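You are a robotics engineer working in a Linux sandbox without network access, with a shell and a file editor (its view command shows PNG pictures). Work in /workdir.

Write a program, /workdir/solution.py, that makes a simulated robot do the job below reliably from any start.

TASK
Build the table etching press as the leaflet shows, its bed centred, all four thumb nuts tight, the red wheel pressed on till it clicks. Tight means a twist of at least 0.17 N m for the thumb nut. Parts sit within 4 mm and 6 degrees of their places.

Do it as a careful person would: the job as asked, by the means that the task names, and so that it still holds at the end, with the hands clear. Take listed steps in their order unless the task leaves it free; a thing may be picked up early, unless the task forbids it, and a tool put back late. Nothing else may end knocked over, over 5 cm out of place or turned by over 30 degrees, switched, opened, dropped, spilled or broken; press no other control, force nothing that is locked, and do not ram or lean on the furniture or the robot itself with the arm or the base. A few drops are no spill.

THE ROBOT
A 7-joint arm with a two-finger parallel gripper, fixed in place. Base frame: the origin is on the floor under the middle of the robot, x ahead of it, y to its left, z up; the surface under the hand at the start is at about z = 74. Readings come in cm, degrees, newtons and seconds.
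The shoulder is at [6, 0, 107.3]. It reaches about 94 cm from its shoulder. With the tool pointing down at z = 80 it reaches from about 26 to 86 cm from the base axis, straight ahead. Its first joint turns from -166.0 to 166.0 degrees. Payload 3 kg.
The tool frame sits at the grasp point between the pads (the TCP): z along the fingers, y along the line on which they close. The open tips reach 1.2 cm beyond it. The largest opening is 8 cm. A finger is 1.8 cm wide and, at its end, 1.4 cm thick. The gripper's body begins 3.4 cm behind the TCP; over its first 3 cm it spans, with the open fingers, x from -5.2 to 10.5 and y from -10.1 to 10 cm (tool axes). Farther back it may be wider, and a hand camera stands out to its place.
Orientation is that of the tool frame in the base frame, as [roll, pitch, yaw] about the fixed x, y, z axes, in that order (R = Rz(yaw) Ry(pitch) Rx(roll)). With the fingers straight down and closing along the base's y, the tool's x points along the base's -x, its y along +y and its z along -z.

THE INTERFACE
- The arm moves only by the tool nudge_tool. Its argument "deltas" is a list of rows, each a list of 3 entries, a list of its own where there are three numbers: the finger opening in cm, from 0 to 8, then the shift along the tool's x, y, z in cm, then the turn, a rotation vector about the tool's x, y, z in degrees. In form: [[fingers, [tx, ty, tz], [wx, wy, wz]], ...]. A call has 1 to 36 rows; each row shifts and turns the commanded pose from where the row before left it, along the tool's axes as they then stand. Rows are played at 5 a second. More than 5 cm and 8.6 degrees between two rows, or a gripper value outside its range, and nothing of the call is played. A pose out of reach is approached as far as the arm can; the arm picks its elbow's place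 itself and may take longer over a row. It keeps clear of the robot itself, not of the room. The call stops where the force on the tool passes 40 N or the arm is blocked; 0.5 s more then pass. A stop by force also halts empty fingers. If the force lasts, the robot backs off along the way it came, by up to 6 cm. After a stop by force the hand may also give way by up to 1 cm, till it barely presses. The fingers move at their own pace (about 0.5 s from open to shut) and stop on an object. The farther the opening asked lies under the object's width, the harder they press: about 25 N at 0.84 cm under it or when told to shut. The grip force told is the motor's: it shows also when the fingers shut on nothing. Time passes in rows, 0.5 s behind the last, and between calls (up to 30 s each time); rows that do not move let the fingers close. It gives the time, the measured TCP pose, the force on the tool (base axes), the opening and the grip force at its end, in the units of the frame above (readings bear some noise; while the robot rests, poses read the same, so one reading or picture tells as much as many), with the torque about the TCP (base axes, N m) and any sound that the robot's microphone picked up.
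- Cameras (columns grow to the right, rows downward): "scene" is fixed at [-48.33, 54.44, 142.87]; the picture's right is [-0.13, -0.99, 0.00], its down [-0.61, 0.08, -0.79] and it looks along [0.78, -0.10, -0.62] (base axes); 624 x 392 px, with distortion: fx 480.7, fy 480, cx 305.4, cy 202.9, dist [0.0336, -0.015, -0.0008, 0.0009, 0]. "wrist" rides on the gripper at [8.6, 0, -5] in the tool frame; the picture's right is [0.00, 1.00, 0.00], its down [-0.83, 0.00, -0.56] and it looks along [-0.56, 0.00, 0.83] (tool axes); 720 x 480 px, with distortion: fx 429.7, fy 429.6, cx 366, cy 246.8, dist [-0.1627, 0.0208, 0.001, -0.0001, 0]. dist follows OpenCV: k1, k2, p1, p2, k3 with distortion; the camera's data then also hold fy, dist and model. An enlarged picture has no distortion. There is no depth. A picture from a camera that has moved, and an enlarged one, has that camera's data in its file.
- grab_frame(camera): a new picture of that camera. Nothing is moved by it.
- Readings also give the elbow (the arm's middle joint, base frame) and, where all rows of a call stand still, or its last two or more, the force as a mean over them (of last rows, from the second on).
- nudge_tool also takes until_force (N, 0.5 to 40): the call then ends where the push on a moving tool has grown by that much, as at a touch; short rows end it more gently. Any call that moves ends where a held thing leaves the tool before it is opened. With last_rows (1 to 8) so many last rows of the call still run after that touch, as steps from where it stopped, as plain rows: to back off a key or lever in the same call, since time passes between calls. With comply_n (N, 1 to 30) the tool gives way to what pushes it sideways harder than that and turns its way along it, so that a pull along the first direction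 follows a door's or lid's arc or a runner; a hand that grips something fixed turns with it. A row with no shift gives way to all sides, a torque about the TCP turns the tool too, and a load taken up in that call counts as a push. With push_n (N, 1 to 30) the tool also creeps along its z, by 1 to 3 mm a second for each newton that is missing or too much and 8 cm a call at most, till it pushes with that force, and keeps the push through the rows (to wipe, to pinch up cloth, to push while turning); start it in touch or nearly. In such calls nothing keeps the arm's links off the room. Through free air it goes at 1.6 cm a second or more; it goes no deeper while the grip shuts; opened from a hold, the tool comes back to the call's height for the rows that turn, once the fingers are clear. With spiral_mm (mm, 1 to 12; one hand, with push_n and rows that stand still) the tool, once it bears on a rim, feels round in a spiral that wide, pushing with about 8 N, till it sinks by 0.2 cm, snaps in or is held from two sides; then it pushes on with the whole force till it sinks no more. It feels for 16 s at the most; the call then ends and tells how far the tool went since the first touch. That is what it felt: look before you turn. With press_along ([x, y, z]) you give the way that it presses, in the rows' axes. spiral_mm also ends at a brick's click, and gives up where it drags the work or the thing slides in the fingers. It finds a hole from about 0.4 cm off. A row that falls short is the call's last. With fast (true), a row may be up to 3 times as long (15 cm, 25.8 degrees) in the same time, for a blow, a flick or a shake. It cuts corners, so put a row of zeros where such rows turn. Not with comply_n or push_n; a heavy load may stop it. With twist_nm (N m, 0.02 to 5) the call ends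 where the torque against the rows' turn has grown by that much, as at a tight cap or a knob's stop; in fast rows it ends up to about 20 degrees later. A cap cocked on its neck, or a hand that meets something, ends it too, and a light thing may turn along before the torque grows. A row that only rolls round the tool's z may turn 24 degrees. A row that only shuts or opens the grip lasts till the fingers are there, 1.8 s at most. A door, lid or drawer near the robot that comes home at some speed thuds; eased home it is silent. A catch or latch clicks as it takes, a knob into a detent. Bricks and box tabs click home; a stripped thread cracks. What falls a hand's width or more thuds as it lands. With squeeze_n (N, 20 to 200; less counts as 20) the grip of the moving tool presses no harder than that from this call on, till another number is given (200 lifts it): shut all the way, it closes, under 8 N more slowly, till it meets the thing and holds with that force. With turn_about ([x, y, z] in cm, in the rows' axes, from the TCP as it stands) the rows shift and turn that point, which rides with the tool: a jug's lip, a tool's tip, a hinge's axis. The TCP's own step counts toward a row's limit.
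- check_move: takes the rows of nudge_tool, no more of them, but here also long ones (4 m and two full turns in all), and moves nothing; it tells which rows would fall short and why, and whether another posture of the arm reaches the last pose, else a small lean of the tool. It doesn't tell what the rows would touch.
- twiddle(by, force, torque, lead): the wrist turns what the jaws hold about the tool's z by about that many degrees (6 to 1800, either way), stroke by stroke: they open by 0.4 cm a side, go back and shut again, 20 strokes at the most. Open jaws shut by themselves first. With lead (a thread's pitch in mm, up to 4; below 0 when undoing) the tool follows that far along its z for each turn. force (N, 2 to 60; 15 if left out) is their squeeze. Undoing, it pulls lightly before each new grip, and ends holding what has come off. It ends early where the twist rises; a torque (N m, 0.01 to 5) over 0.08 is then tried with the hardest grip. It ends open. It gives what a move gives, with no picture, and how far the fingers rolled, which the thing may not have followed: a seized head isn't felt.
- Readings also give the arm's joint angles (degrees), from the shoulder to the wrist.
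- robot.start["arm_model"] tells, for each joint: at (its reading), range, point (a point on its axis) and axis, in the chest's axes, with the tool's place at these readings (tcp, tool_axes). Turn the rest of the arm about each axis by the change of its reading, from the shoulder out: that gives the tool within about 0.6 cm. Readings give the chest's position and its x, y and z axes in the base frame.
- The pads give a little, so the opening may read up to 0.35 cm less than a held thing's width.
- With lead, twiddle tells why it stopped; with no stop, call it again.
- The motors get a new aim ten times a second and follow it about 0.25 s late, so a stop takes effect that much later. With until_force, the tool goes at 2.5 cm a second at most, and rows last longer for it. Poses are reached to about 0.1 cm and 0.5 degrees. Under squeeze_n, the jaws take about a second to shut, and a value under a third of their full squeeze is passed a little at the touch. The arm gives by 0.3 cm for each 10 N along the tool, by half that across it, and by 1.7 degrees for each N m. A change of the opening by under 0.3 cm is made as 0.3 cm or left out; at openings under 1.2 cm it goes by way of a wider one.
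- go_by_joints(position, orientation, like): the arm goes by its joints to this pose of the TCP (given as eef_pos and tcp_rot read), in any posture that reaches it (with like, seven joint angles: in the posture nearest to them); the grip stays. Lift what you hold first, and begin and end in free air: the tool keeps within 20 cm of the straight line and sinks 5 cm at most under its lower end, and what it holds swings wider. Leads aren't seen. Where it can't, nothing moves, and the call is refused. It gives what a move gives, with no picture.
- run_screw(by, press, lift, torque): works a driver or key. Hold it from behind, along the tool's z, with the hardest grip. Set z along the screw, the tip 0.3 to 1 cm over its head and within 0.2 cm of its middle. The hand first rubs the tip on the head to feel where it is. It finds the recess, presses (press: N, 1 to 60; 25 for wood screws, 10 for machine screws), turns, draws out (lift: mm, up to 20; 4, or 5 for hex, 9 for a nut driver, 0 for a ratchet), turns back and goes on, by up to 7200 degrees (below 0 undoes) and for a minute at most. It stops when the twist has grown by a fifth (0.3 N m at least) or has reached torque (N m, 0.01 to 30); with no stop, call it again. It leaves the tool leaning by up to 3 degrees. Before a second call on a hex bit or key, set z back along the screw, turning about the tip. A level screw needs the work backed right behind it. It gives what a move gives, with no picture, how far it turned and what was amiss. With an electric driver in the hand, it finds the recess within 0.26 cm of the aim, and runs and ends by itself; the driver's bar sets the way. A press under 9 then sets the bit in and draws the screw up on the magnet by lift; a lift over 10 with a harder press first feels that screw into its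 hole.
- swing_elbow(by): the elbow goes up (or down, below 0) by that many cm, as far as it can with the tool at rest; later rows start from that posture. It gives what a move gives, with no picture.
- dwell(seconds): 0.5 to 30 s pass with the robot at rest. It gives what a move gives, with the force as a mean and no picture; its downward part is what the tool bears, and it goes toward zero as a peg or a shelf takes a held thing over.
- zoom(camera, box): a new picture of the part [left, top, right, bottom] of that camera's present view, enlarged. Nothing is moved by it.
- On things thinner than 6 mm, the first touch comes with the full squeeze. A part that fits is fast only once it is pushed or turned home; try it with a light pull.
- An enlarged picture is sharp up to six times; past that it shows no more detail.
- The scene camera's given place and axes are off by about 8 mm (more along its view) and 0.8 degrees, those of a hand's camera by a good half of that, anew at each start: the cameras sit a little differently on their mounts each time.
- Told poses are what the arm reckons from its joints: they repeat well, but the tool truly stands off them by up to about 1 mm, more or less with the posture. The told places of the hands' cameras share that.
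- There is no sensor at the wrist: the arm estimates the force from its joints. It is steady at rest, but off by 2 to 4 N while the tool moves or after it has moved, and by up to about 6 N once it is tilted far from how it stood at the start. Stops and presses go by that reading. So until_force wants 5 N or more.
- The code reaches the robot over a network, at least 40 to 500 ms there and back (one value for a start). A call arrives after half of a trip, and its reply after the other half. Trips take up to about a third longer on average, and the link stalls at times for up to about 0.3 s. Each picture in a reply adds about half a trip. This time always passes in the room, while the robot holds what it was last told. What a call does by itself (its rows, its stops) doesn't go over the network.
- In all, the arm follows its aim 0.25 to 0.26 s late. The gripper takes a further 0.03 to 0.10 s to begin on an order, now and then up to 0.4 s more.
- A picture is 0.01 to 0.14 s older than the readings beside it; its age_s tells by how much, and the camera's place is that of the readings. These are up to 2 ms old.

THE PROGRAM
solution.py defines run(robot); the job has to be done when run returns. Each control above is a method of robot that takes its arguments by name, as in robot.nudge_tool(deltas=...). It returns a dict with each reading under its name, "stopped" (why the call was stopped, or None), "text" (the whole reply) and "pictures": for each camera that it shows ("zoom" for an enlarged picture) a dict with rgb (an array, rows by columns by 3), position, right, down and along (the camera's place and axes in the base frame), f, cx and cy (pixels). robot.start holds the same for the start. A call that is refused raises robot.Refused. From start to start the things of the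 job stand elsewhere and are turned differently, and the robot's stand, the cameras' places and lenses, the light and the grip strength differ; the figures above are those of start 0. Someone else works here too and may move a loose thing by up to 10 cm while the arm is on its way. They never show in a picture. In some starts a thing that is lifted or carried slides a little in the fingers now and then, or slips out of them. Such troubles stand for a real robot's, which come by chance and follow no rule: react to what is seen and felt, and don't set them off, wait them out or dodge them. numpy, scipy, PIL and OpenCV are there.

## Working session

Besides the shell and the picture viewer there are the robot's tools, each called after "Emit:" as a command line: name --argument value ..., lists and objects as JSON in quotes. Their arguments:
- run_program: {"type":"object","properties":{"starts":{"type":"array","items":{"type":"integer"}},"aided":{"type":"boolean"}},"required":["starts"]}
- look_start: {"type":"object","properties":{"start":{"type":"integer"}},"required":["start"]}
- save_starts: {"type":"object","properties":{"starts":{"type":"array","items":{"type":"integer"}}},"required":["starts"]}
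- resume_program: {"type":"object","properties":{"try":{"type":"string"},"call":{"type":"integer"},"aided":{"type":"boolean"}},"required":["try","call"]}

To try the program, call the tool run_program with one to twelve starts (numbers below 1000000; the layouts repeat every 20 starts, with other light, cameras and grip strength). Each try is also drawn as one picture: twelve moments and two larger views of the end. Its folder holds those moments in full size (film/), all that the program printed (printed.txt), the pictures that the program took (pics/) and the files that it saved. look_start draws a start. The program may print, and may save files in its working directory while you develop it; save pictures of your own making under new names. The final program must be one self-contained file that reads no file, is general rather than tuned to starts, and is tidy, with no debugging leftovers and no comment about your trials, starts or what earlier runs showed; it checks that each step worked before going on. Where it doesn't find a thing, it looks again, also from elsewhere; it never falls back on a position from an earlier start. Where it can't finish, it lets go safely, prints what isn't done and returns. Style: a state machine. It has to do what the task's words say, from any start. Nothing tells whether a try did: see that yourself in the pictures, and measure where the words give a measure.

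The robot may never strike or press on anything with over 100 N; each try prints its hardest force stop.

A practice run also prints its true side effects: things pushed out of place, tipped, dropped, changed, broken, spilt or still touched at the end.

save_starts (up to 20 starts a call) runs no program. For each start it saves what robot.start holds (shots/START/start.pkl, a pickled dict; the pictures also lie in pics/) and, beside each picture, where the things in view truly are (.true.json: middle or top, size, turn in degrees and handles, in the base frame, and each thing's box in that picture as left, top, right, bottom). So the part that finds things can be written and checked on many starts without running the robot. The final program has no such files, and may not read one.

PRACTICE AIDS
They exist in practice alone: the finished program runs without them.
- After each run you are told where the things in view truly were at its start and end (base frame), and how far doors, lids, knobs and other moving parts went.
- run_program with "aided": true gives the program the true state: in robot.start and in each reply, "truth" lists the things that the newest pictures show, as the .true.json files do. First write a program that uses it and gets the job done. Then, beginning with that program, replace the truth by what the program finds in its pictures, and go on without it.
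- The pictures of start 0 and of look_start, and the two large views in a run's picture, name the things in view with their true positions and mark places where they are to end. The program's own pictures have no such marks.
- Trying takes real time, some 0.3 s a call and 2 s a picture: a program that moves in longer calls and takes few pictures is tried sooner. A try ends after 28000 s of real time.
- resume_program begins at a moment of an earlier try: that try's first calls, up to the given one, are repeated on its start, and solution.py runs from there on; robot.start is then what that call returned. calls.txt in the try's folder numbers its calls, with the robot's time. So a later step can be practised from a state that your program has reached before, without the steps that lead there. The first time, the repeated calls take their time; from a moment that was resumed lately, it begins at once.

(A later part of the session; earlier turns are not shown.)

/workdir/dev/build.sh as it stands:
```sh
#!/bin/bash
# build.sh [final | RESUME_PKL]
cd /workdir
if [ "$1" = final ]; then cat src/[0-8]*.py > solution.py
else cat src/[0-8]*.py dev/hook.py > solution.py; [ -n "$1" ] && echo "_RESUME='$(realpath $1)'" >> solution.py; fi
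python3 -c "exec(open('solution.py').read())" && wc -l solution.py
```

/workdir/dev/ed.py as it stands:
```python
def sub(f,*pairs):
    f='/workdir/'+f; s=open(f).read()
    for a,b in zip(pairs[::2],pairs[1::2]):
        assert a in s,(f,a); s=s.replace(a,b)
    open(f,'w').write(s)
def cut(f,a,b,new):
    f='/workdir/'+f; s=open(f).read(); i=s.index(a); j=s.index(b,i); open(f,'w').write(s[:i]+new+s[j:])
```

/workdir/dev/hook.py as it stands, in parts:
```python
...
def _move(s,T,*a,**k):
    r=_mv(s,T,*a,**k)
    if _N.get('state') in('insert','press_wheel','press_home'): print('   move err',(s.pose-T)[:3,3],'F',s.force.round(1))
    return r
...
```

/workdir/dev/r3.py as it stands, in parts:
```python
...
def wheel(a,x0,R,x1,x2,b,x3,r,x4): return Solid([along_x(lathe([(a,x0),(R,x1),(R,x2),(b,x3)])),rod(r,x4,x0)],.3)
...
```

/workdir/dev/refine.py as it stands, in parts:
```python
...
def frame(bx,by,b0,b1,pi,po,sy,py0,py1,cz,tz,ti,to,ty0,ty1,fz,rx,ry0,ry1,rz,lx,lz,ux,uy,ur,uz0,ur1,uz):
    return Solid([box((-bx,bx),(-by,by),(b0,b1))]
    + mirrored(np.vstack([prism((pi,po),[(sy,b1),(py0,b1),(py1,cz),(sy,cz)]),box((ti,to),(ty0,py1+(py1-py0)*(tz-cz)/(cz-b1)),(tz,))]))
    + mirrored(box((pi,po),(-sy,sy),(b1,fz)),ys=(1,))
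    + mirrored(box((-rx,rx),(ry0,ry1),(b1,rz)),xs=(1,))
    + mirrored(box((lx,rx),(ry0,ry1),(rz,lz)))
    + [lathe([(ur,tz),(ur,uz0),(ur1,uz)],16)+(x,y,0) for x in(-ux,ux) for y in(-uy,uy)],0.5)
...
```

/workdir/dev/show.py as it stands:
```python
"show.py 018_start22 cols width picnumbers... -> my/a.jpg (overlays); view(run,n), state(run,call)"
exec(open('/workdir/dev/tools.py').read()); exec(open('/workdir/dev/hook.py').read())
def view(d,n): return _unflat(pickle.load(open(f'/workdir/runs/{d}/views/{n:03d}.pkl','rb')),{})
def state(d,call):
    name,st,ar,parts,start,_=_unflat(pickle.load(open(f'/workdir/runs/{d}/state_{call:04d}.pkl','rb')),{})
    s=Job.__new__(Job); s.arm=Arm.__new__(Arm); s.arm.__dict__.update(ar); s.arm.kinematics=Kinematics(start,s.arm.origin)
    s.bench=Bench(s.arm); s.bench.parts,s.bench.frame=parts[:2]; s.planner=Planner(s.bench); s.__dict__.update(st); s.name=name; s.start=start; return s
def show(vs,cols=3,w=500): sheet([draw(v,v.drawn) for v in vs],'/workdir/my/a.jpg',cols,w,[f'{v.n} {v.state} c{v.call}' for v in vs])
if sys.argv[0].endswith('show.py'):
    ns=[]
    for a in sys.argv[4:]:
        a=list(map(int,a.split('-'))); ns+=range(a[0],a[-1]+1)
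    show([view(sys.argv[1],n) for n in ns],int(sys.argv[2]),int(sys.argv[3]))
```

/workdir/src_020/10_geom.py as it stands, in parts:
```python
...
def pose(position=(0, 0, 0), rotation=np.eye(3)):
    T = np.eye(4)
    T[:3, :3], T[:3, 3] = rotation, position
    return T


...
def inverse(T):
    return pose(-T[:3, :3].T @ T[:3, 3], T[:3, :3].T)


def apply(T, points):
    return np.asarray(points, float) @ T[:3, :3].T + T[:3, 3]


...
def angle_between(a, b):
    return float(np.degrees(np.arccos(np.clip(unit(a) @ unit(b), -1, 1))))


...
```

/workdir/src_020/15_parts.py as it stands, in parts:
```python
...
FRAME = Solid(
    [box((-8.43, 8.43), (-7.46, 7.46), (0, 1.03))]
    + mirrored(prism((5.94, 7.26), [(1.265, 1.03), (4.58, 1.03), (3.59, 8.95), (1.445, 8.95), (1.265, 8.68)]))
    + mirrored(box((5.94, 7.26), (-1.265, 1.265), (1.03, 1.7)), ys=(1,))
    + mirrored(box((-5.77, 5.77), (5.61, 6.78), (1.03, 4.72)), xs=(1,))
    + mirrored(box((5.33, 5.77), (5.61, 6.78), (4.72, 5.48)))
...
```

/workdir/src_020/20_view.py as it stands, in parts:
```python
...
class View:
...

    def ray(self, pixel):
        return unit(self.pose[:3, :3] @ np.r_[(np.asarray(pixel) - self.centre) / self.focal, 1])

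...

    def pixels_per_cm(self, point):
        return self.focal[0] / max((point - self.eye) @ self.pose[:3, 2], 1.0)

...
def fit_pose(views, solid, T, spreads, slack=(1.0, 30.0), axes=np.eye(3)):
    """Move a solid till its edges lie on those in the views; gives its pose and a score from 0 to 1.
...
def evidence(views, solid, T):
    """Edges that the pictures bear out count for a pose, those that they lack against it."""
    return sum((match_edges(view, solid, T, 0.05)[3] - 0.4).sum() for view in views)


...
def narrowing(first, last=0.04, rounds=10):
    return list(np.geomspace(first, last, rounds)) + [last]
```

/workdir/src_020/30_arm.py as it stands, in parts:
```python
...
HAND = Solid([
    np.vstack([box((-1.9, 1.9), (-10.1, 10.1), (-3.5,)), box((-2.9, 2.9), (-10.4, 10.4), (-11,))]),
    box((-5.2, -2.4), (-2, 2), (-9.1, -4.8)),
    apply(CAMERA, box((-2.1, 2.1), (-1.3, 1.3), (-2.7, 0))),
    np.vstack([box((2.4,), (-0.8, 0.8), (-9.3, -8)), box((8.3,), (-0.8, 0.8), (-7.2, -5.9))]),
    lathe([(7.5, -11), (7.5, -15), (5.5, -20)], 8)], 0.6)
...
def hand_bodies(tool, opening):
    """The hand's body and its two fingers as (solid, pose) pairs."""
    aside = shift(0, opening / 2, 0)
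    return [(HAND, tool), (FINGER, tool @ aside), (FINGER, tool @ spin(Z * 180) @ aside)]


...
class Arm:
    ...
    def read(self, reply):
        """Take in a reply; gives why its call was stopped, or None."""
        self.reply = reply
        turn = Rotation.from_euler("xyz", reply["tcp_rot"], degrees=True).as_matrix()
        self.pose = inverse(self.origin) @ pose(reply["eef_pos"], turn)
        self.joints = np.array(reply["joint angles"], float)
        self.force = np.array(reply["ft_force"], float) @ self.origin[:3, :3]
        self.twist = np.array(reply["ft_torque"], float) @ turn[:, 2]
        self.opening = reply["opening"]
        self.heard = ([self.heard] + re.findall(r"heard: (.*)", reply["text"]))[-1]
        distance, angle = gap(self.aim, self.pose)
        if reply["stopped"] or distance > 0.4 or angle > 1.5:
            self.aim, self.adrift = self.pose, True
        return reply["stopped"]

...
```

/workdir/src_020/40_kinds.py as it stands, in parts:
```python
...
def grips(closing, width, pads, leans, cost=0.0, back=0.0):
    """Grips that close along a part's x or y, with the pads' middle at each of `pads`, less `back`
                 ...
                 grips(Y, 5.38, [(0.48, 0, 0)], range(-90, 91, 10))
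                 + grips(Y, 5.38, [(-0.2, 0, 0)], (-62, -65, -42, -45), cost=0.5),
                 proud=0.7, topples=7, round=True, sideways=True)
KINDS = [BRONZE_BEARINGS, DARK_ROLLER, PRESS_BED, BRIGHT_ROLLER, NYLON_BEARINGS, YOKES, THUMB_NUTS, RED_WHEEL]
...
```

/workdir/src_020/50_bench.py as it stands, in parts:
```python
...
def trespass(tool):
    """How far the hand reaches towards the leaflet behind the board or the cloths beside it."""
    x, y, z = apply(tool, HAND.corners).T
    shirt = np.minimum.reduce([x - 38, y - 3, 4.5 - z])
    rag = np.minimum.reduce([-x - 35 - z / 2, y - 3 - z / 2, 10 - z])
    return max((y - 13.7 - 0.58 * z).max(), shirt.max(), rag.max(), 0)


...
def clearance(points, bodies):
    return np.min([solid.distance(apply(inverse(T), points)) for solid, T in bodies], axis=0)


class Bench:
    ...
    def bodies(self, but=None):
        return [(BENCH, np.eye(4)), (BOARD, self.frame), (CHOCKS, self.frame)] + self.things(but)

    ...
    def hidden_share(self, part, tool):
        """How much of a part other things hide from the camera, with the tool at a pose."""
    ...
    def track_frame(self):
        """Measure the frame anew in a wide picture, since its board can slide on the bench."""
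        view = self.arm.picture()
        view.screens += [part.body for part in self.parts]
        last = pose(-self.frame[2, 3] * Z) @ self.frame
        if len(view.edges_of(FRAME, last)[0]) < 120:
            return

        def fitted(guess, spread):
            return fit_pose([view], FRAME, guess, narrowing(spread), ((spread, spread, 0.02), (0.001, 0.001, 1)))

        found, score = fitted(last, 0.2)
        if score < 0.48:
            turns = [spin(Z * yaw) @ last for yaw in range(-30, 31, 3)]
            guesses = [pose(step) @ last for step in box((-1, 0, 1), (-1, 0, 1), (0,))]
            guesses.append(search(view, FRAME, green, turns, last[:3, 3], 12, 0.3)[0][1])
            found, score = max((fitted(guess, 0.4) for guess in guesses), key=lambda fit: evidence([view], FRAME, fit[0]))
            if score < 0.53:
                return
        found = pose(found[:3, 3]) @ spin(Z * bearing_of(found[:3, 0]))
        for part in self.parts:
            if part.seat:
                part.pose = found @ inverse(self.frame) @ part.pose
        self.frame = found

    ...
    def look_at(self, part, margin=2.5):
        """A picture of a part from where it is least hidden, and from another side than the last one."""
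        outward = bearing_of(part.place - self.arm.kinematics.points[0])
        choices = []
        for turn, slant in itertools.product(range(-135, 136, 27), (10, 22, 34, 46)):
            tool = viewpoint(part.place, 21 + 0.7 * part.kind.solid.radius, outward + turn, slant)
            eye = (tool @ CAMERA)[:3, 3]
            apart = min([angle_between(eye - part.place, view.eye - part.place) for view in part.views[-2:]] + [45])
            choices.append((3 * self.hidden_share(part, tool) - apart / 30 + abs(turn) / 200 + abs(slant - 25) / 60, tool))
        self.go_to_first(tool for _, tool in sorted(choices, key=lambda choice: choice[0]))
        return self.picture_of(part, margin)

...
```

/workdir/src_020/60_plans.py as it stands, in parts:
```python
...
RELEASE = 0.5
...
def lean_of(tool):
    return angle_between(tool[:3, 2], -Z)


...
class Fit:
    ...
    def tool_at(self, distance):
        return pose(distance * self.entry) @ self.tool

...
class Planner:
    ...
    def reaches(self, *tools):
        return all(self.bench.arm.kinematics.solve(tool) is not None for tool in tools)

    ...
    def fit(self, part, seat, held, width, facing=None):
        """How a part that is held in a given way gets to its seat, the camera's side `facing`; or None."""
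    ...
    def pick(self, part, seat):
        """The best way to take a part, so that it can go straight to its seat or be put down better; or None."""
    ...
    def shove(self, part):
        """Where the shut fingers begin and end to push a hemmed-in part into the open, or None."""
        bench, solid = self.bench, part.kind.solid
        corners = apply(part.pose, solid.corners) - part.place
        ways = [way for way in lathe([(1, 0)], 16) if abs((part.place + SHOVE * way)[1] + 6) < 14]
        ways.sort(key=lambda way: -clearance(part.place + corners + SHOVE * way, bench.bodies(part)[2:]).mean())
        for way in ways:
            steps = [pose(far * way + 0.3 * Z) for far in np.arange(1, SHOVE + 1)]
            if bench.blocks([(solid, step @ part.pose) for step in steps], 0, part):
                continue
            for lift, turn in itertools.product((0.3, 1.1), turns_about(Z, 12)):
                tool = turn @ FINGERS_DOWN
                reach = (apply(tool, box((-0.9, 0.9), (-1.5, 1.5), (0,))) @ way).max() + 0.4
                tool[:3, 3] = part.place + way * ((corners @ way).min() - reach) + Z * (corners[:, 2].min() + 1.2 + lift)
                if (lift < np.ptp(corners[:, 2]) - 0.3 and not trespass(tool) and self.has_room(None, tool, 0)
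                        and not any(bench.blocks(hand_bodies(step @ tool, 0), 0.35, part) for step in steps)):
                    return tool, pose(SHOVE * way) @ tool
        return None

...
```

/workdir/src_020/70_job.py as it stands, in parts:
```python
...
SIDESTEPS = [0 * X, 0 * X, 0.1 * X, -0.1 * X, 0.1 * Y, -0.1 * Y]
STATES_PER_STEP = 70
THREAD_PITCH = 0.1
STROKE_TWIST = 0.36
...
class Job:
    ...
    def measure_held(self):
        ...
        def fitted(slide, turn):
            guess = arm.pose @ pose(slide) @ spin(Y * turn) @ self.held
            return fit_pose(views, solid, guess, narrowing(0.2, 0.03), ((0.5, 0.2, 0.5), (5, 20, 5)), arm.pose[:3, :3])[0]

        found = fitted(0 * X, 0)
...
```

```bash
cd /workdir; awk '/== approach.*wheel/{f=1} f' runs/020_start51/log.txt | grep -v "identify\|choose\|recover" | sed 's/ t=[0-9]* real=[0-9]*//; s/ cpu.*//' | tr -s ' ' | cut -c1-150 | sed -n 14,100p
```

```text
 follow pic 187 True like 0.66 [ 0.01 0.04 -0.06] [-0. -0.1 0. ]
== grip call 882 pic 187 wheel [ 11.24 -12.28 2.74] tilt 2
 follow pic 188 True like 0.82 [ 0.01 -0.01 -0.01] [-0. -0.2 -0. ]
== carry call 886 pic 188 wheel [ 11.25 -12.29 2.73] tilt 2
 [call 888 nudge_tool] stop: None ['heard: thud']
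Setback: DEV DROP wheel
The wheel is not where it was; looking for it.
== survey call 890 pic 188 
 frame pic 191 [0.08 0.11 0. ] -0.08 n 131 score 0.73
== approach call 897 pic 191 wheel [ 7.2 -10.04 2.51] tilt 54
 pick cost 5.5 lean 34 tresp 0.0 margin 0.13 width 5.4
 follow pic 192 True like 0.42 [ 0.01 0.02 -0.01] [0.6 0.2 0.2]
== grip call 902 pic 192 wheel [ 7.21 -10.02 2.51] tilt 55
 follow pic 193 True like 0.48 [ 0.01 -0.01 0.02] [-1.4 -0.6 -0.2]
== carry call 906 pic 193 wheel [ 7.22 -10.03 2.53] tilt 53
== set_down call 906 pic 193 wheel [ 7.22 -10.03 2.53] tilt 53
 held pic 194 like 0.63 at [-0.27 -0.03 0.21] moved [ 0.14 -0.03 0.12] [ 0.8 10.7 1.2] open 5.25 grip 24.3
 [call 912 nudge_tool] stop: stopped in row 7: the force on the tool changed by as much as was asked; the commanded pos 
== locate call 914 pic 194 wheel [-19.33 -11.95 2.84] tilt 1
The wheel is not where it was; looking for it.
== survey call 917 pic 195 
 frame pic 198 [ 0.11 0.11 -0. ] -0.03 n 135 score 0.70
== approach call 925 pic 198 wheel [-20.41 -17.53 0.6 ] tilt 89
 pick cost 2.6 lean 49 tresp 0.0 margin 0.13 width 5.4
 follow pic 199 True like 0.42 [-0.07 0.11 -0.21] [ 2.6 1.4 -0. ]
== approach call 930 pic 199 wheel [-20.48 -17.42 0.39] tilt 87
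 pick cost 2.8 lean 47 tresp 0.0 margin 0.13 width 5.4
 follow pic 200 False like 0.65 [-0.01 0.02 0.03] [-7.3 -3.4 0.1]
== approach call 935 pic 200 wheel [-20.49 -17.4 0.42] tilt 93
 pick cost 4.2 lean 45 tresp 0.0 margin 0.13 width 5.4
 follow pic 201 True like 0.52 [ 0.01 -0.04 -0.02] [-1.8 -1.8 0.1]
== grip call 943 pic 201 wheel [-20.48 -17.44 0.4 ] tilt 96
 follow pic 202 True like 0.51 [-0.01 -0.01 -0.01] [-1.6 3.2 -0.4]
== carry call 947 pic 202 wheel [-20.49 -17.45 0.39] tilt 94
 held pic 203 like 0.91 at [-0.32 -0.01 0.65] moved [ 0.07 -0.01 0.03] [ 91.2 5.5 -78.1] open 5.21 grip 25.2
== carry call 954 pic 203 wheel [12.8 0.11 3.23] tilt 8
== set_down call 954 pic 203 wheel [12.8 0.11 3.23] tilt 8
 held pic 204 like 0.91 at [-0.32 -0.01 0.65] moved [ 0. -0. -0.] [0.1 0.1 0.1] open 5.21 grip 25.2
== locate call 962 pic 204 wheel [36.95 -5.98 0.45] tilt 90
== approach call 965 pic 205 wheel [36.86 -5.98 0.57] tilt 89
 pick cost 2.8 lean 49 tresp 0.0 margin 0.13 width 5.4
 follow pic 206 True like 0.59 [ 0.07 0.06 -0.16] [-0. -1.7 -0. ]
== approach call 970 pic 206 wheel [36.94 -5.91 0.41] tilt 88
 pick cost 3.5 lean 48 tresp 0.0 margin 0.13 width 5.4
 follow pic 207 True like 0.56 [ 0.01 0.01 -0.01] [0.4 0.8 0. ]
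== grip call 976 pic 207 wheel [36.95 -5.9 0.4 ] tilt 88
 follow pic 208 True like 0.50 [ 0. -0.01 0.05] [-2.2 1.6 -0. ]
== carry call 980 pic 208 wheel [36.95 -5.92 0.45] tilt 91
== set_down call 980 pic 208 wheel [36.95 -5.92 0.45] tilt 91
 held pic 209 like 0.74 at [-0.31 -0.01 0.64] moved [ 0.06 -0.01 0.06] [ 66.4 1.3 -61.1] open 5.28 grip 24.8
== locate call 988 pic 209 wheel [36.97 -5.95 0.47] tilt 91
== approach call 991 pic 210 wheel [36.88 -5.93 0.58] tilt 89
 pick cost 3.3 lean 49 tresp 0.1 margin 0.13 width 5.4
 follow pic 211 True like 0.48 [ 0.05 0.07 -0.13] [ 1.4 -1.2 -0. ]
== grip call 996 pic 211 wheel [36.93 -5.85 0.45] tilt 87
 follow pic 212 True like 0.78 [ 0. -0.01 -0. ] [-0.1 0.3 0. ]
== carry call 1000 pic 212 wheel [36.93 -5.87 0.44] tilt 88
 held pic 213 like 0.90 at [-0.35 -0.01 0.65] moved [ 0.03 -0.01 0.03] [ 22.9 2.8 -19.5] open 5.25 grip 25.5
== carry call 1005 pic 213 wheel [12.83 0.12 3.28] tilt 3
== set_down call 1005 pic 213 wheel [12.83 0.12 3.28] tilt 3
 held pic 214 like 0.89 at [-0.35 -0.01 0.64] moved [ 0. -0. -0.01] [ 0.1 -0.2 0.2] open 5.25 grip 25.5
== locate call 1012 pic 214 wheel [37.05 -5.98 2. ] tilt 6
== approach call 1016 pic 215 wheel [35.92 -2.94 0.56] tilt 89
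 pick cost 3.7 lean 50 tresp 0.0 margin 0.13 width 5.4
 follow pic 216 True like 0.65 [ 0.04 0.11 -0.18] [ 1. -1. -0.]
== approach call 1021 pic 216 wheel [35.96 -2.83 0.38] tilt 88
 pick cost 4.3 lean 51 tresp 0.0 margin 0.13 width 5.4
 follow pic 217 True like 0.59 [ 0.02 -0. -0.02] [0.3 0.3 0. ]
== grip call 1029 pic 217 wheel [35.98 -2.83 0.36] tilt 87
 follow pic 218 True like 0.71 [-0.01 -0.02 0.04] [-3.8 -2.6 -0.2]
== carry call 1033 pic 218 wheel [35.96 -2.85 0.4 ] tilt 91
 held pic 219 like 0.87 at [-0.32 -0.01 0.66] moved [ 0.05 -0.01 0.05] [-94.4 2.3 74. ] open 5.21 grip 24.9
== insert call 1037 pic 219 wheel [12.83 0.2 3.3 ] tilt 4
 move err [ 0.06 -0. -0.06] F [-2.3 -0.3 -0.9]
 move err [ 0.04 -0.02 -0.09] F [ 0.4 0.6 -0.9]
 held pic 220 like 0.89 at [-0.32 -0.01 0.66] moved [ 0. 0. -0.] [-0. 0. -0.2] open 5.21 grip 24.8
 home? True [ 0.39 -0.02 -0.09] 0.3 short 0.75
== press_wheel call 1040 pic 220 wheel [10.35 0.08 3.21] tilt 0
 move err [ 0.07 0. -0.09] F [ 1. 0.3 -0.7]
 move err [ 0.08 0.04 -0.05] F [ 0.8 0.1 -0.9]
 move err [ 0.04 0. -0.07] F [ 0.7 0.3 -0.8]
 move err [ 0.08 0.03 -0.05] F [ 0.8 0.1 -0.7]
 [call 1045 nudge_tool] stop: None ['heard: snap']
 move err [ 0.05 0.04 -0.06] F [-0.1 1.8 -0.6]
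== release call 1045 pic 220 wheel [10.35 0.08 3.21] tilt 0
== check call 1047 pic 220 wheel [9.92 0.13 3.24] tilt 0
 check True [-0.11 -0.02 0.06] 0.8 like 0.69
```

```bash
cd /workdir; sed -i "s/sub('\([0-9][0-9]_[a-z]*\)'/sub('src\/\1.py'/" /tmp/e.py; python3 /tmp/e.py; dev/build.sh; cat > /tmp/t.py <<'E'
exec(open('/workdir/dev/show.py').read())
for c in (954,980,1005):
    s=state('020_start51',c); p=s.part; kind=p.kind; frame=s.bench.frame; entry=frame[:3,:3]@kind.entry; seated=frame@pose(s.seat)
    for sym in kind.symmetries:
        plan=Fit(seated,seated@sym@inverse(s.held),entry,0)
        a=angle_between(plan.tool[:3,2],-entry-Z)
        if a<28:
            hb=hand_bodies(plan.tool_at(.3),s.pick.width+RELEASE)
            print(c,'ang %.0f lean %.0f roll %.2f tresp %.1f'%(a,lean_of(plan.tool),plan.tool[2,1],trespass(plan.tool)),[round(clearance(apply(T,so.skin),s.bench.bodies(p)).min(),2) for so,T in hb],[round(clearance(apply(hb[0][1],HAND.skin),[b]).min(),2) for b in s.bench.bodies(p)[:4]],s.planner.reaches(plan.tool_at(0),plan.tool_at(kind.hover)))
E
python3 /tmp/t.py; (timeout 550 python3 dev/t15.py 4 5 & timeout 550 python3 dev/t15.py 6 5 & timeout 550 python3 dev/t15.py 7 5; wait)
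```

```text
1944 solution.py
954 ang 0 lean 45 roll 0.00 tresp 0.0 [np.float64(-0.27), np.float64(1.65), np.float64(1.65)] [np.float64(0.63), np.float64(-0.27), np.float64(-0.17), np.float64(3.27)] True
954 ang 21 lean 52 roll -0.50 tresp 0.0 [np.float64(-0.43), np.float64(0.26), np.float64(1.84)] [np.float64(0.09), np.float64(-0.43), np.float64(-0.16), np.float64(3.27)] True
954 ang 21 lean 52 roll 0.50 tresp 0.0 [np.float64(-0.45), np.float64(1.89), np.float64(0.15)] [np.float64(0.02), np.float64(-0.45), np.float64(-0.15), np.float64(3.27)] True
980 ang 22 lean 50 roll 0.50 tresp 0.0 [np.float64(-0.42), np.float64(1.84), np.float64(0.1)] [np.float64(0.48), np.float64(-0.42), np.float64(-0.29), np.float64(2.86)] True
980 ang 3 lean 42 roll 0.00 tresp 0.0 [np.float64(-0.0), np.float64(1.58), np.float64(1.58)] [np.float64(1.14), np.float64(0.24), np.float64(-0.0), np.float64(2.86)] True
980 ang 22 lean 50 roll -0.50 tresp 0.0 [np.float64(-0.42), np.float64(0.22), np.float64(1.84)] [np.float64(0.48), np.float64(-0.42), np.float64(-0.29), np.float64(2.86)] True
1005 ang 3 lean 42 roll 0.00 tresp 0.0 [np.float64(0.02), np.float64(1.63), np.float64(1.62)] [np.float64(1.17), np.float64(0.27), np.float64(0.02), np.float64(2.91)] True
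1005 ang 22 lean 50 roll -0.50 tresp 0.0 [np.float64(-0.37), np.float64(0.28), np.float64(1.87)] [np.float64(0.53), np.float64(-0.37), np.float64(-0.29), np.float64(2.91)] True
1005 ang 22 lean 50 roll 0.50 tresp 0.0 [np.float64(-0.39), np.float64(1.88), np.float64(0.15)] [np.float64(0.51), np.float64(-0.39), np.float64(-0.29), np.float64(2.91)] True
wheel [0. 0. 1.] (-13,-20) c2 fit | (-5,-20) c3/t0 c2 fit | (30,-3) c2 fit | (21,-10) c3/t0 c1 fit
thumb nut [0. 0. 1.] (-13,-20) c-0 fit | (-5,-20) c-0 fit | (30,-3) c-0 fit | (21,-10) c-0 fit
wheel [1. 0. 0.] (11,-19) c16/t1 c2 fit | (-14,3) c2 fit | (12,-21) c2 fit | (-4,-16) c3 fit
nylon bearing [0. 0. 1.] (-13,-20) c-0 fit | (-5,-20) c-0 fit | (30,-3) c1 fit | (21,-10) c-0 fit
wheel [-1. -0. -0.] (18,-12) c10/t2 c4 fit | (-16,-12) c9/t2 c2 fit | (-29,4) c9/t2 c4 fit | (21,-11) c9/t2 c1 fit
thumb nut [-0. -0. -1.] (11,-19) c23/t12 c13/t10 c-0 fit | (-14,3) c23/t12 c14/t9 c-0 fit | (11,2) c24/t11 c14/t10 c-0 fit | (12,-21) c23/t12 c16/t20 c-0 fit
nylon bearing [-0. -0. -1.] (11,-19) c22/t7 c16/t10 c-0 fit | (-14,3) c22/t7 c15/t10 c0 fit | (11,2) c20/t1 c12/t4 c-0 fit | (12,-21) c22/t7 c15/t10 c-0 fit
thumb nut [1. 0. 0.] (-4,-16) c14/t19 c-0 fit | (18,-12) c15/t0 c13/t10 c-0 fit | (-16,-12) c14/t20 c-0 fit | (-29,4) c13/t19 c-0 fit
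nylon bearing [1. 0. 0.] (-4,-16) c17/t1 c15/t9 c-0 fit | (18,-12) shove c21/t1 c15/t9 c-0 fit | (-16,-12) c12/t9 c-0 fit | (-29,4) c12/t9 c-0 fit
nylon bearing [0. 1. 0.] (21,-11) c12/t16 c-0 fit | (-16,-1) c14/t17 c-0 fit | (8,-18) c12/t21 c-0 fit | (8,-11) NOPICK
```

```bash
cd /workdir; cat > /tmp/t.py <<'E'
exec(open('/workdir/dev/show.py').read())
s=state('020_start51',1005); p=s.part
for n in (203,213,219,220,202,208,212,218):
    v=view('020_start51',n); pts=apply(v.tool,HAND.skin)
    print(n,v.state,v.tool[:3,3],'lean %.1f'%lean_of(v.tool),'camx',v.tool[:3,0],np.array([clearance(pts,[b]).min() for b in s.bench.bodies(p)[:4]]),pts[pts[:,2].argmin()])
show([view('020_start51',n) for n in (194,195,203,213,215,219)],3,420)
E
python3 /tmp/t.py
```

```text
203 carry [13.45  0.1   3.56] lean 36.5 camx [ 0.8  -0.   -0.59] [2.13 1.24 0.34 4.76] [23.77  2.19  1.23]
213 carry [13.51  0.11  3.57] lean 38.8 camx [ 0.78 -0.   -0.63] [ 1.73  0.83 -0.07  5.09] [23.72  2.19  0.83]
219 carry [13.48  0.19  3.65] lean 35.8 camx [ 0.81 -0.   -0.58] [2.35 1.45 0.55 4.71] [23.83  2.29  1.45]
220 insert [11.02  0.07  3.51] lean 39.9 camx [ 0.77  0.   -0.64] [1.47 0.57 0.23 2.72] [21.16  2.23  0.57]
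202 grip [-20.51 -17.62   1.1 ] lean 45.6 camx [-0.02  0.7   0.71] [ 1.64  4.19  9.69 10.11] [-22.37 -24.72   0.74]
208 grip [37.1  -6.02  1.11] lean 48.2 camx [-0.62  0.25  0.75] [ 1.33  3.66 10.12 24.76] [44.38 -6.8   0.43]
212 grip [36.83 -5.65  1.14] lean 49.0 camx [ 0.05 -0.65  0.75] [ 1.26  1.99  2.05 17.17] [34.32  1.21  0.36]
218 grip [36.1  -3.05  1.08] lean 50.7 camx [-0.48  0.41  0.77] [ 0.99  1.85  6.47 22.24] [42.75 -6.03  0.09]
```

View /workdir/my/a.jpg

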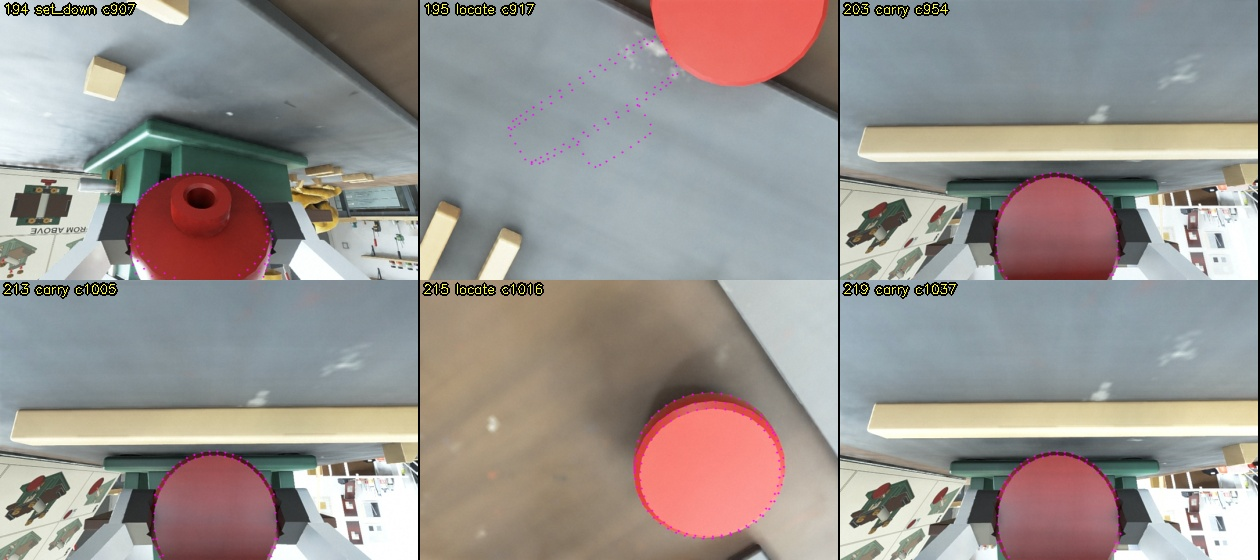

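```bash
cd /workdir; cat > /tmp/e.py <<'E'
exec(open('/workdir/dev/ed.py').read())
sub('src/40_kinds.py','''                 + grips(Y, 5.38, [(-0.2, 0, 0)], (-62, -65, -42, -45), cost=0.5),
''','''                 + grips(Y, 5.38, [(-0.2, 0, 0)], (-62, -65, -37), cost=0.5)
                 + grips(Y, 5.38, [(-0.2, 0, 0)], (-40, -43), cost=1.5),
''')
E
python3 /tmp/e.py; dev/build.sh final; (timeout 550 python3 dev/t15.py 7 5 & timeout 550 python3 dev/t15.py 7 6; wait); awk 'length>120{print FILENAME":"FNR": "length}' src/*.py; python3 -m pyflakes solution.py 2>&1 | head; python3 - <<'E'
import ast,re,collections
s=open('/workdir/solution.py').read(); t=ast.parse(s)
names=set()
for n in ast.walk(t):
    if isinstance(n,(ast.FunctionDef,ast.ClassDef)): names.add(n.name)
    if isinstance(n,ast.Attribute) and isinstance(n.ctx,ast.Store): names.add(n.attr)
    if isinstance(n,ast.Name) and isinstance(n.ctx,ast.Store): names.add(n.id)
    if isinstance(n,ast.arg): names.add(n.arg)
used=set()
for n in ast.walk(t):
    if isinstance(n,ast.Attribute) and isinstance(n.ctx,ast.Load): used.add(n.attr)
    if isinstance(n,ast.Name) and isinstance(n.ctx,ast.Load): used.add(n.id)
print(sorted(names-used))
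E
sed -n 100,170p src/10_geom.py; ls src; head -c 900 solution.py
```

```text
1796 solution.py
wheel [0. 0. 1.] (10,-12) c5/t0 c4 fit | (-23,-20) c1 fit | (-29,5) c1 fit | (17,-20) c3 fit
wheel [0. 0. 1.] (-13,-20) c2 fit | (-5,-20) c3/t0 c2 fit | (30,-3) c2 fit | (21,-10) c3/t0 c1 fit
wheel [1. 0. 0.] (21,-9) c2 fit | (-23,-16) c2 fit | (16,-6) c4 fit | (22,-17) c3 fit
wheel [1. 0. 0.] (11,-19) c16/t1 c2 fit | (-14,3) c2 fit | (12,-21) c2 fit | (-4,-16) c3 fit
wheel [-1. -0. -0.] (28,-14) c9/t2 c1 fit | (-8,-13) c9/t2 c2 fit | (24,-19) c10/t5 c1 fit | (-21,-14) c9/t2 c3 fit
wheel [-1. -0. -0.] (18,-12) c10/t2 c4 fit | (-16,-12) c9/t2 c2 fit | (-29,4) c9/t2 c4 fit | (21,-11) c9/t2 c1 fit
src/50_bench.py:80: 122
src/50_bench.py:113: 123
src/60_plans.py:200: 121
src/70_job.py:209: 122
python3.13: No module named pyflakes
['_', '__init__', 'at_height', 'force', 'run']

    `rims` are the mouths of its holes; `tinted` are the pieces whose colour tells it apart.
    """

    def __init__(self, pieces, step, rims=(), tinted=None):
        self.pieces, self.tinted = pieces, tinted or pieces
        self.corners = np.vstack(pieces)
        self.radius = np.linalg.norm(self.corners, axis=1).max()
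        hulls = [ConvexHull(piece) for piece in pieces]
        planes = [np.unique(hull.equations.round(6), axis=0) for hull in hulls]
        self.planes = np.vstack(planes)
        self.first_plane = np.cumsum([0] + [len(p) for p in planes[:-1]])
        rows = []
        for index, hull in enumerate(hulls):
            edges = np.array(list(self._edge_points(hull, step)))
            others = np.delete(self._piece_distances(edges[:, :3]), index, axis=1)
            rows.append(edges[(others > 0.01).all(axis=1)])
        for centre, radius, facing in rims:
            for out in lathe([(1, 0)], 20):
                rows.append(np.r_[centre + radius * out, np.cross(Z, out), facing * Z, facing * Z, 1])
        rows = np.vstack(rows)
        self.points, self.tangents, self.left, self.right = np.split(rows[:, :12], 4, axis=1)
        self.sharp = rows[:, 12] > 0
        self.skin = np.vstack([self._skin_points(hull, 2 * step) for hull in hulls])

    @staticmethod
    def _edge_points(hull, step):
        for i, neighbours in enumerate(hull.neighbors):
            for k, j in enumerate(neighbours):
                left, right = hull.equations[i, :3], hull.equations[j, :3]
                if j < i or left @ right > 0.9999:
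                    continue
                a, b = hull.points[np.delete(hull.simplices[i], k)]
                count = max(1, round(np.linalg.norm(b - a) / step))
                for share in (np.arange(count) + 0.5) / count:
                    yield np.r_[a + share * (b - a), unit(b - a), left, right, left @ right < 0.83]

    @staticmethod
    def _skin_points(hull, step):
        points = []
        for a, b, c in hull.points[hull.simplices]:
            n = int(max(map(np.linalg.norm, (a - b, b - c, c - a))) / step) + 1
            points += [a + (b - a) * i / n + (c - a) * j / n for i in range(n + 1) for j in range(n + 1 - i)]
        points = np.array(points)
        return points[np.unique(np.round(points / step * 1.5), axis=0, return_index=True)[1]]

    def _piece_distances(self, points):
        return np.maximum.reduceat(points @ self.planes[:, :3].T + self.planes[:, 3], self.first_plane, axis=1)

    def distance(self, points):
        """A lower bound of each point's distance from the body; below 0 inside it."""
        return self._piece_distances(points).min(axis=1)

    def hides(self, points, eye, margin=-0.01):
        """Which points the body, grown by a margin, hides from the eye."""
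        start = points @ self.planes[:, :3].T + self.planes[:, 3] - margin
        rate = self.planes[:, :3] @ eye + self.planes[:, 3] - margin - start
        cross = -start / np.where(np.abs(rate) < 1e-9, 1e-9, rate)
        enter = np.maximum.reduceat(np.where(rate <= -1e-9, cross, 0), self.first_plane, axis=1)
        leave = np.minimum.reduceat(np.where(rate > -1e-9, cross, 1), self.first_plane, axis=1)
        return (np.maximum(enter, 0) < np.minimum(leave, 1)).any(axis=1)

    def seen_edges(self, eye):
        """Indices of the edge points that show as an edge from the eye."""
        rays = eye - self.points
        left, right = (self.left * rays).sum(1) > 0, (self.right * rays).sum(1) > 0
        index = np.flatnonzero((left != right) | (left & self.sharp))
        return index[~self.hides(self.points[index], eye)]


10_geom.py
15_parts.py
20_view.py
25_search.py
30_arm.py
40_kinds.py
50_bench.py
60_plans.py
70_job.py
import itertools
import re
from dataclasses import dataclass, replace
from typing import Callable

import cv2
import numpy as np
from scipy.spatial import ConvexHull
from scipy.spatial.transform import Rotation

# ---------------------------------------------------------------------------
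# Geometry. Lengths are in cm, angles in degrees, poses are 4 x 4 matrices.
# ---------------------------------------------------------------------------

X, Y, Z = np.eye(3)


def unit(v):
    v = np.asarray(v, float)
    return v / np.maximum(np.linalg.norm(v, axis=-1, keepdims=True), 1e-12)


def pose(position=(0, 0, 0), rotation=np.eye(3)):
    T = np.eye(4)
    T[:3, :3], T[:3, 3] = rotation, position
    return T


def shift(x, y, z):
    return pose((x, y, z))


def spin(rotvec):
    return pose(rotation=cv2.Rodrigues(np.radians(np.asarray(rotvec, float)))[0])


def inverse(T):
    return pose(-T
```

```bash
cd /workdir; grep -n "\.ray(\|at_height" src/*.py dev/hook.py dev/tools.py; cat > src/00_head.py <<'E'
"""Builds the table etching press in the leaflet's order: bronze bearings, dark roller, bed,
bright roller, nylon bearings, yokes, thumb nuts and the red wheel.

Parts are found by fitting their shapes to the edges in the wrist camera's pictures. Grips are
planned round whatever lies near, and a part that lies the wrong way up is put down and taken
anew. Each part is measured in the fingers, felt into its seat and looked at once it is let go.
The states are the methods of `Job`, at the end of the file.
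"""

E
cat > /tmp/e.py <<'E'
exec(open('/workdir/dev/ed.py').read())
cut('src/20_view.py','    def ray(self','    def pixels_per_cm','')
sub('src/30_arm.py','''        self.force = np.array(reply["ft_force"], float) @ self.origin[:3, :3]
''','')
sub('dev/hook.py','s.force.round(1)','(np.array(s.reply["ft_force"])@s.origin[:3,:3]).round(1)')
sub('src/50_bench.py','''            found, score = max((fitted(guess, 0.4) for guess in guesses), key=lambda fit: evidence([view], FRAME, fit[0]))
''','''            fits = [fitted(guess, 0.4) for guess in guesses]
            found, score = max(fits, key=lambda fit: evidence([view], FRAME, fit[0]))
''','''            choices.append((3 * self.hidden_share(part, tool) - apart / 30 + abs(turn) / 200 + abs(slant - 25) / 60, tool))
''','''            cost = 3 * self.hidden_share(part, tool) - apart / 30 + abs(turn) / 200 + abs(slant - 25) / 60
            choices.append((cost, tool))
''')
sub('src/60_plans.py','''                tool[:3, 3] = part.place + way * ((corners @ way).min() - reach) + Z * (corners[:, 2].min() + 1.2 + lift)
''','''                height = corners[:, 2].min() + 1.2 + lift
                tool[:3, 3] = part.place + way * ((corners @ way).min() - reach) + Z * height
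''')
sub('src/70_job.py','''            return fit_pose(views, solid, guess, narrowing(0.2, 0.03), ((0.5, 0.2, 0.5), (5, 20, 5)), arm.pose[:3, :3])[0]
''','''            return fit_pose(views, solid, guess, narrowing(0.2, 0.03), SLACK_IN_FINGERS, arm.pose[:3, :3])[0]
''','''STATES_PER_STEP = 70
''','''SLACK_IN_FINGERS = (0.5, 0.2, 0.5), (5, 20, 5)
STATES_PER_STEP = 70
''')
E
python3 /tmp/e.py; dev/build.sh; nproc; free -m | head -2; df -h /workdir | tail -1
```

```text
src/20_view.py:33:    def at_height(self, pixel, height):
src/20_view.py:34:        ray = self.ray(pixel)
dev/tools.py:36:        d=v.ray(p);M=np.eye(3)-np.outer(d,d);A+=M;b+=M@v.eye
dev/tools.py:39:    e=apply(inverse(T),v.eye); d=T[:3,:3].T@v.ray(p); return e+d*(val-e[ax])/d[ax]
1950 solution.py
2
               total        used        free      shared  buff/cache   available
Mem:            3984         358        3537          13         326        3625
/dev/vda        252G  6.1G   76G   8% /
```

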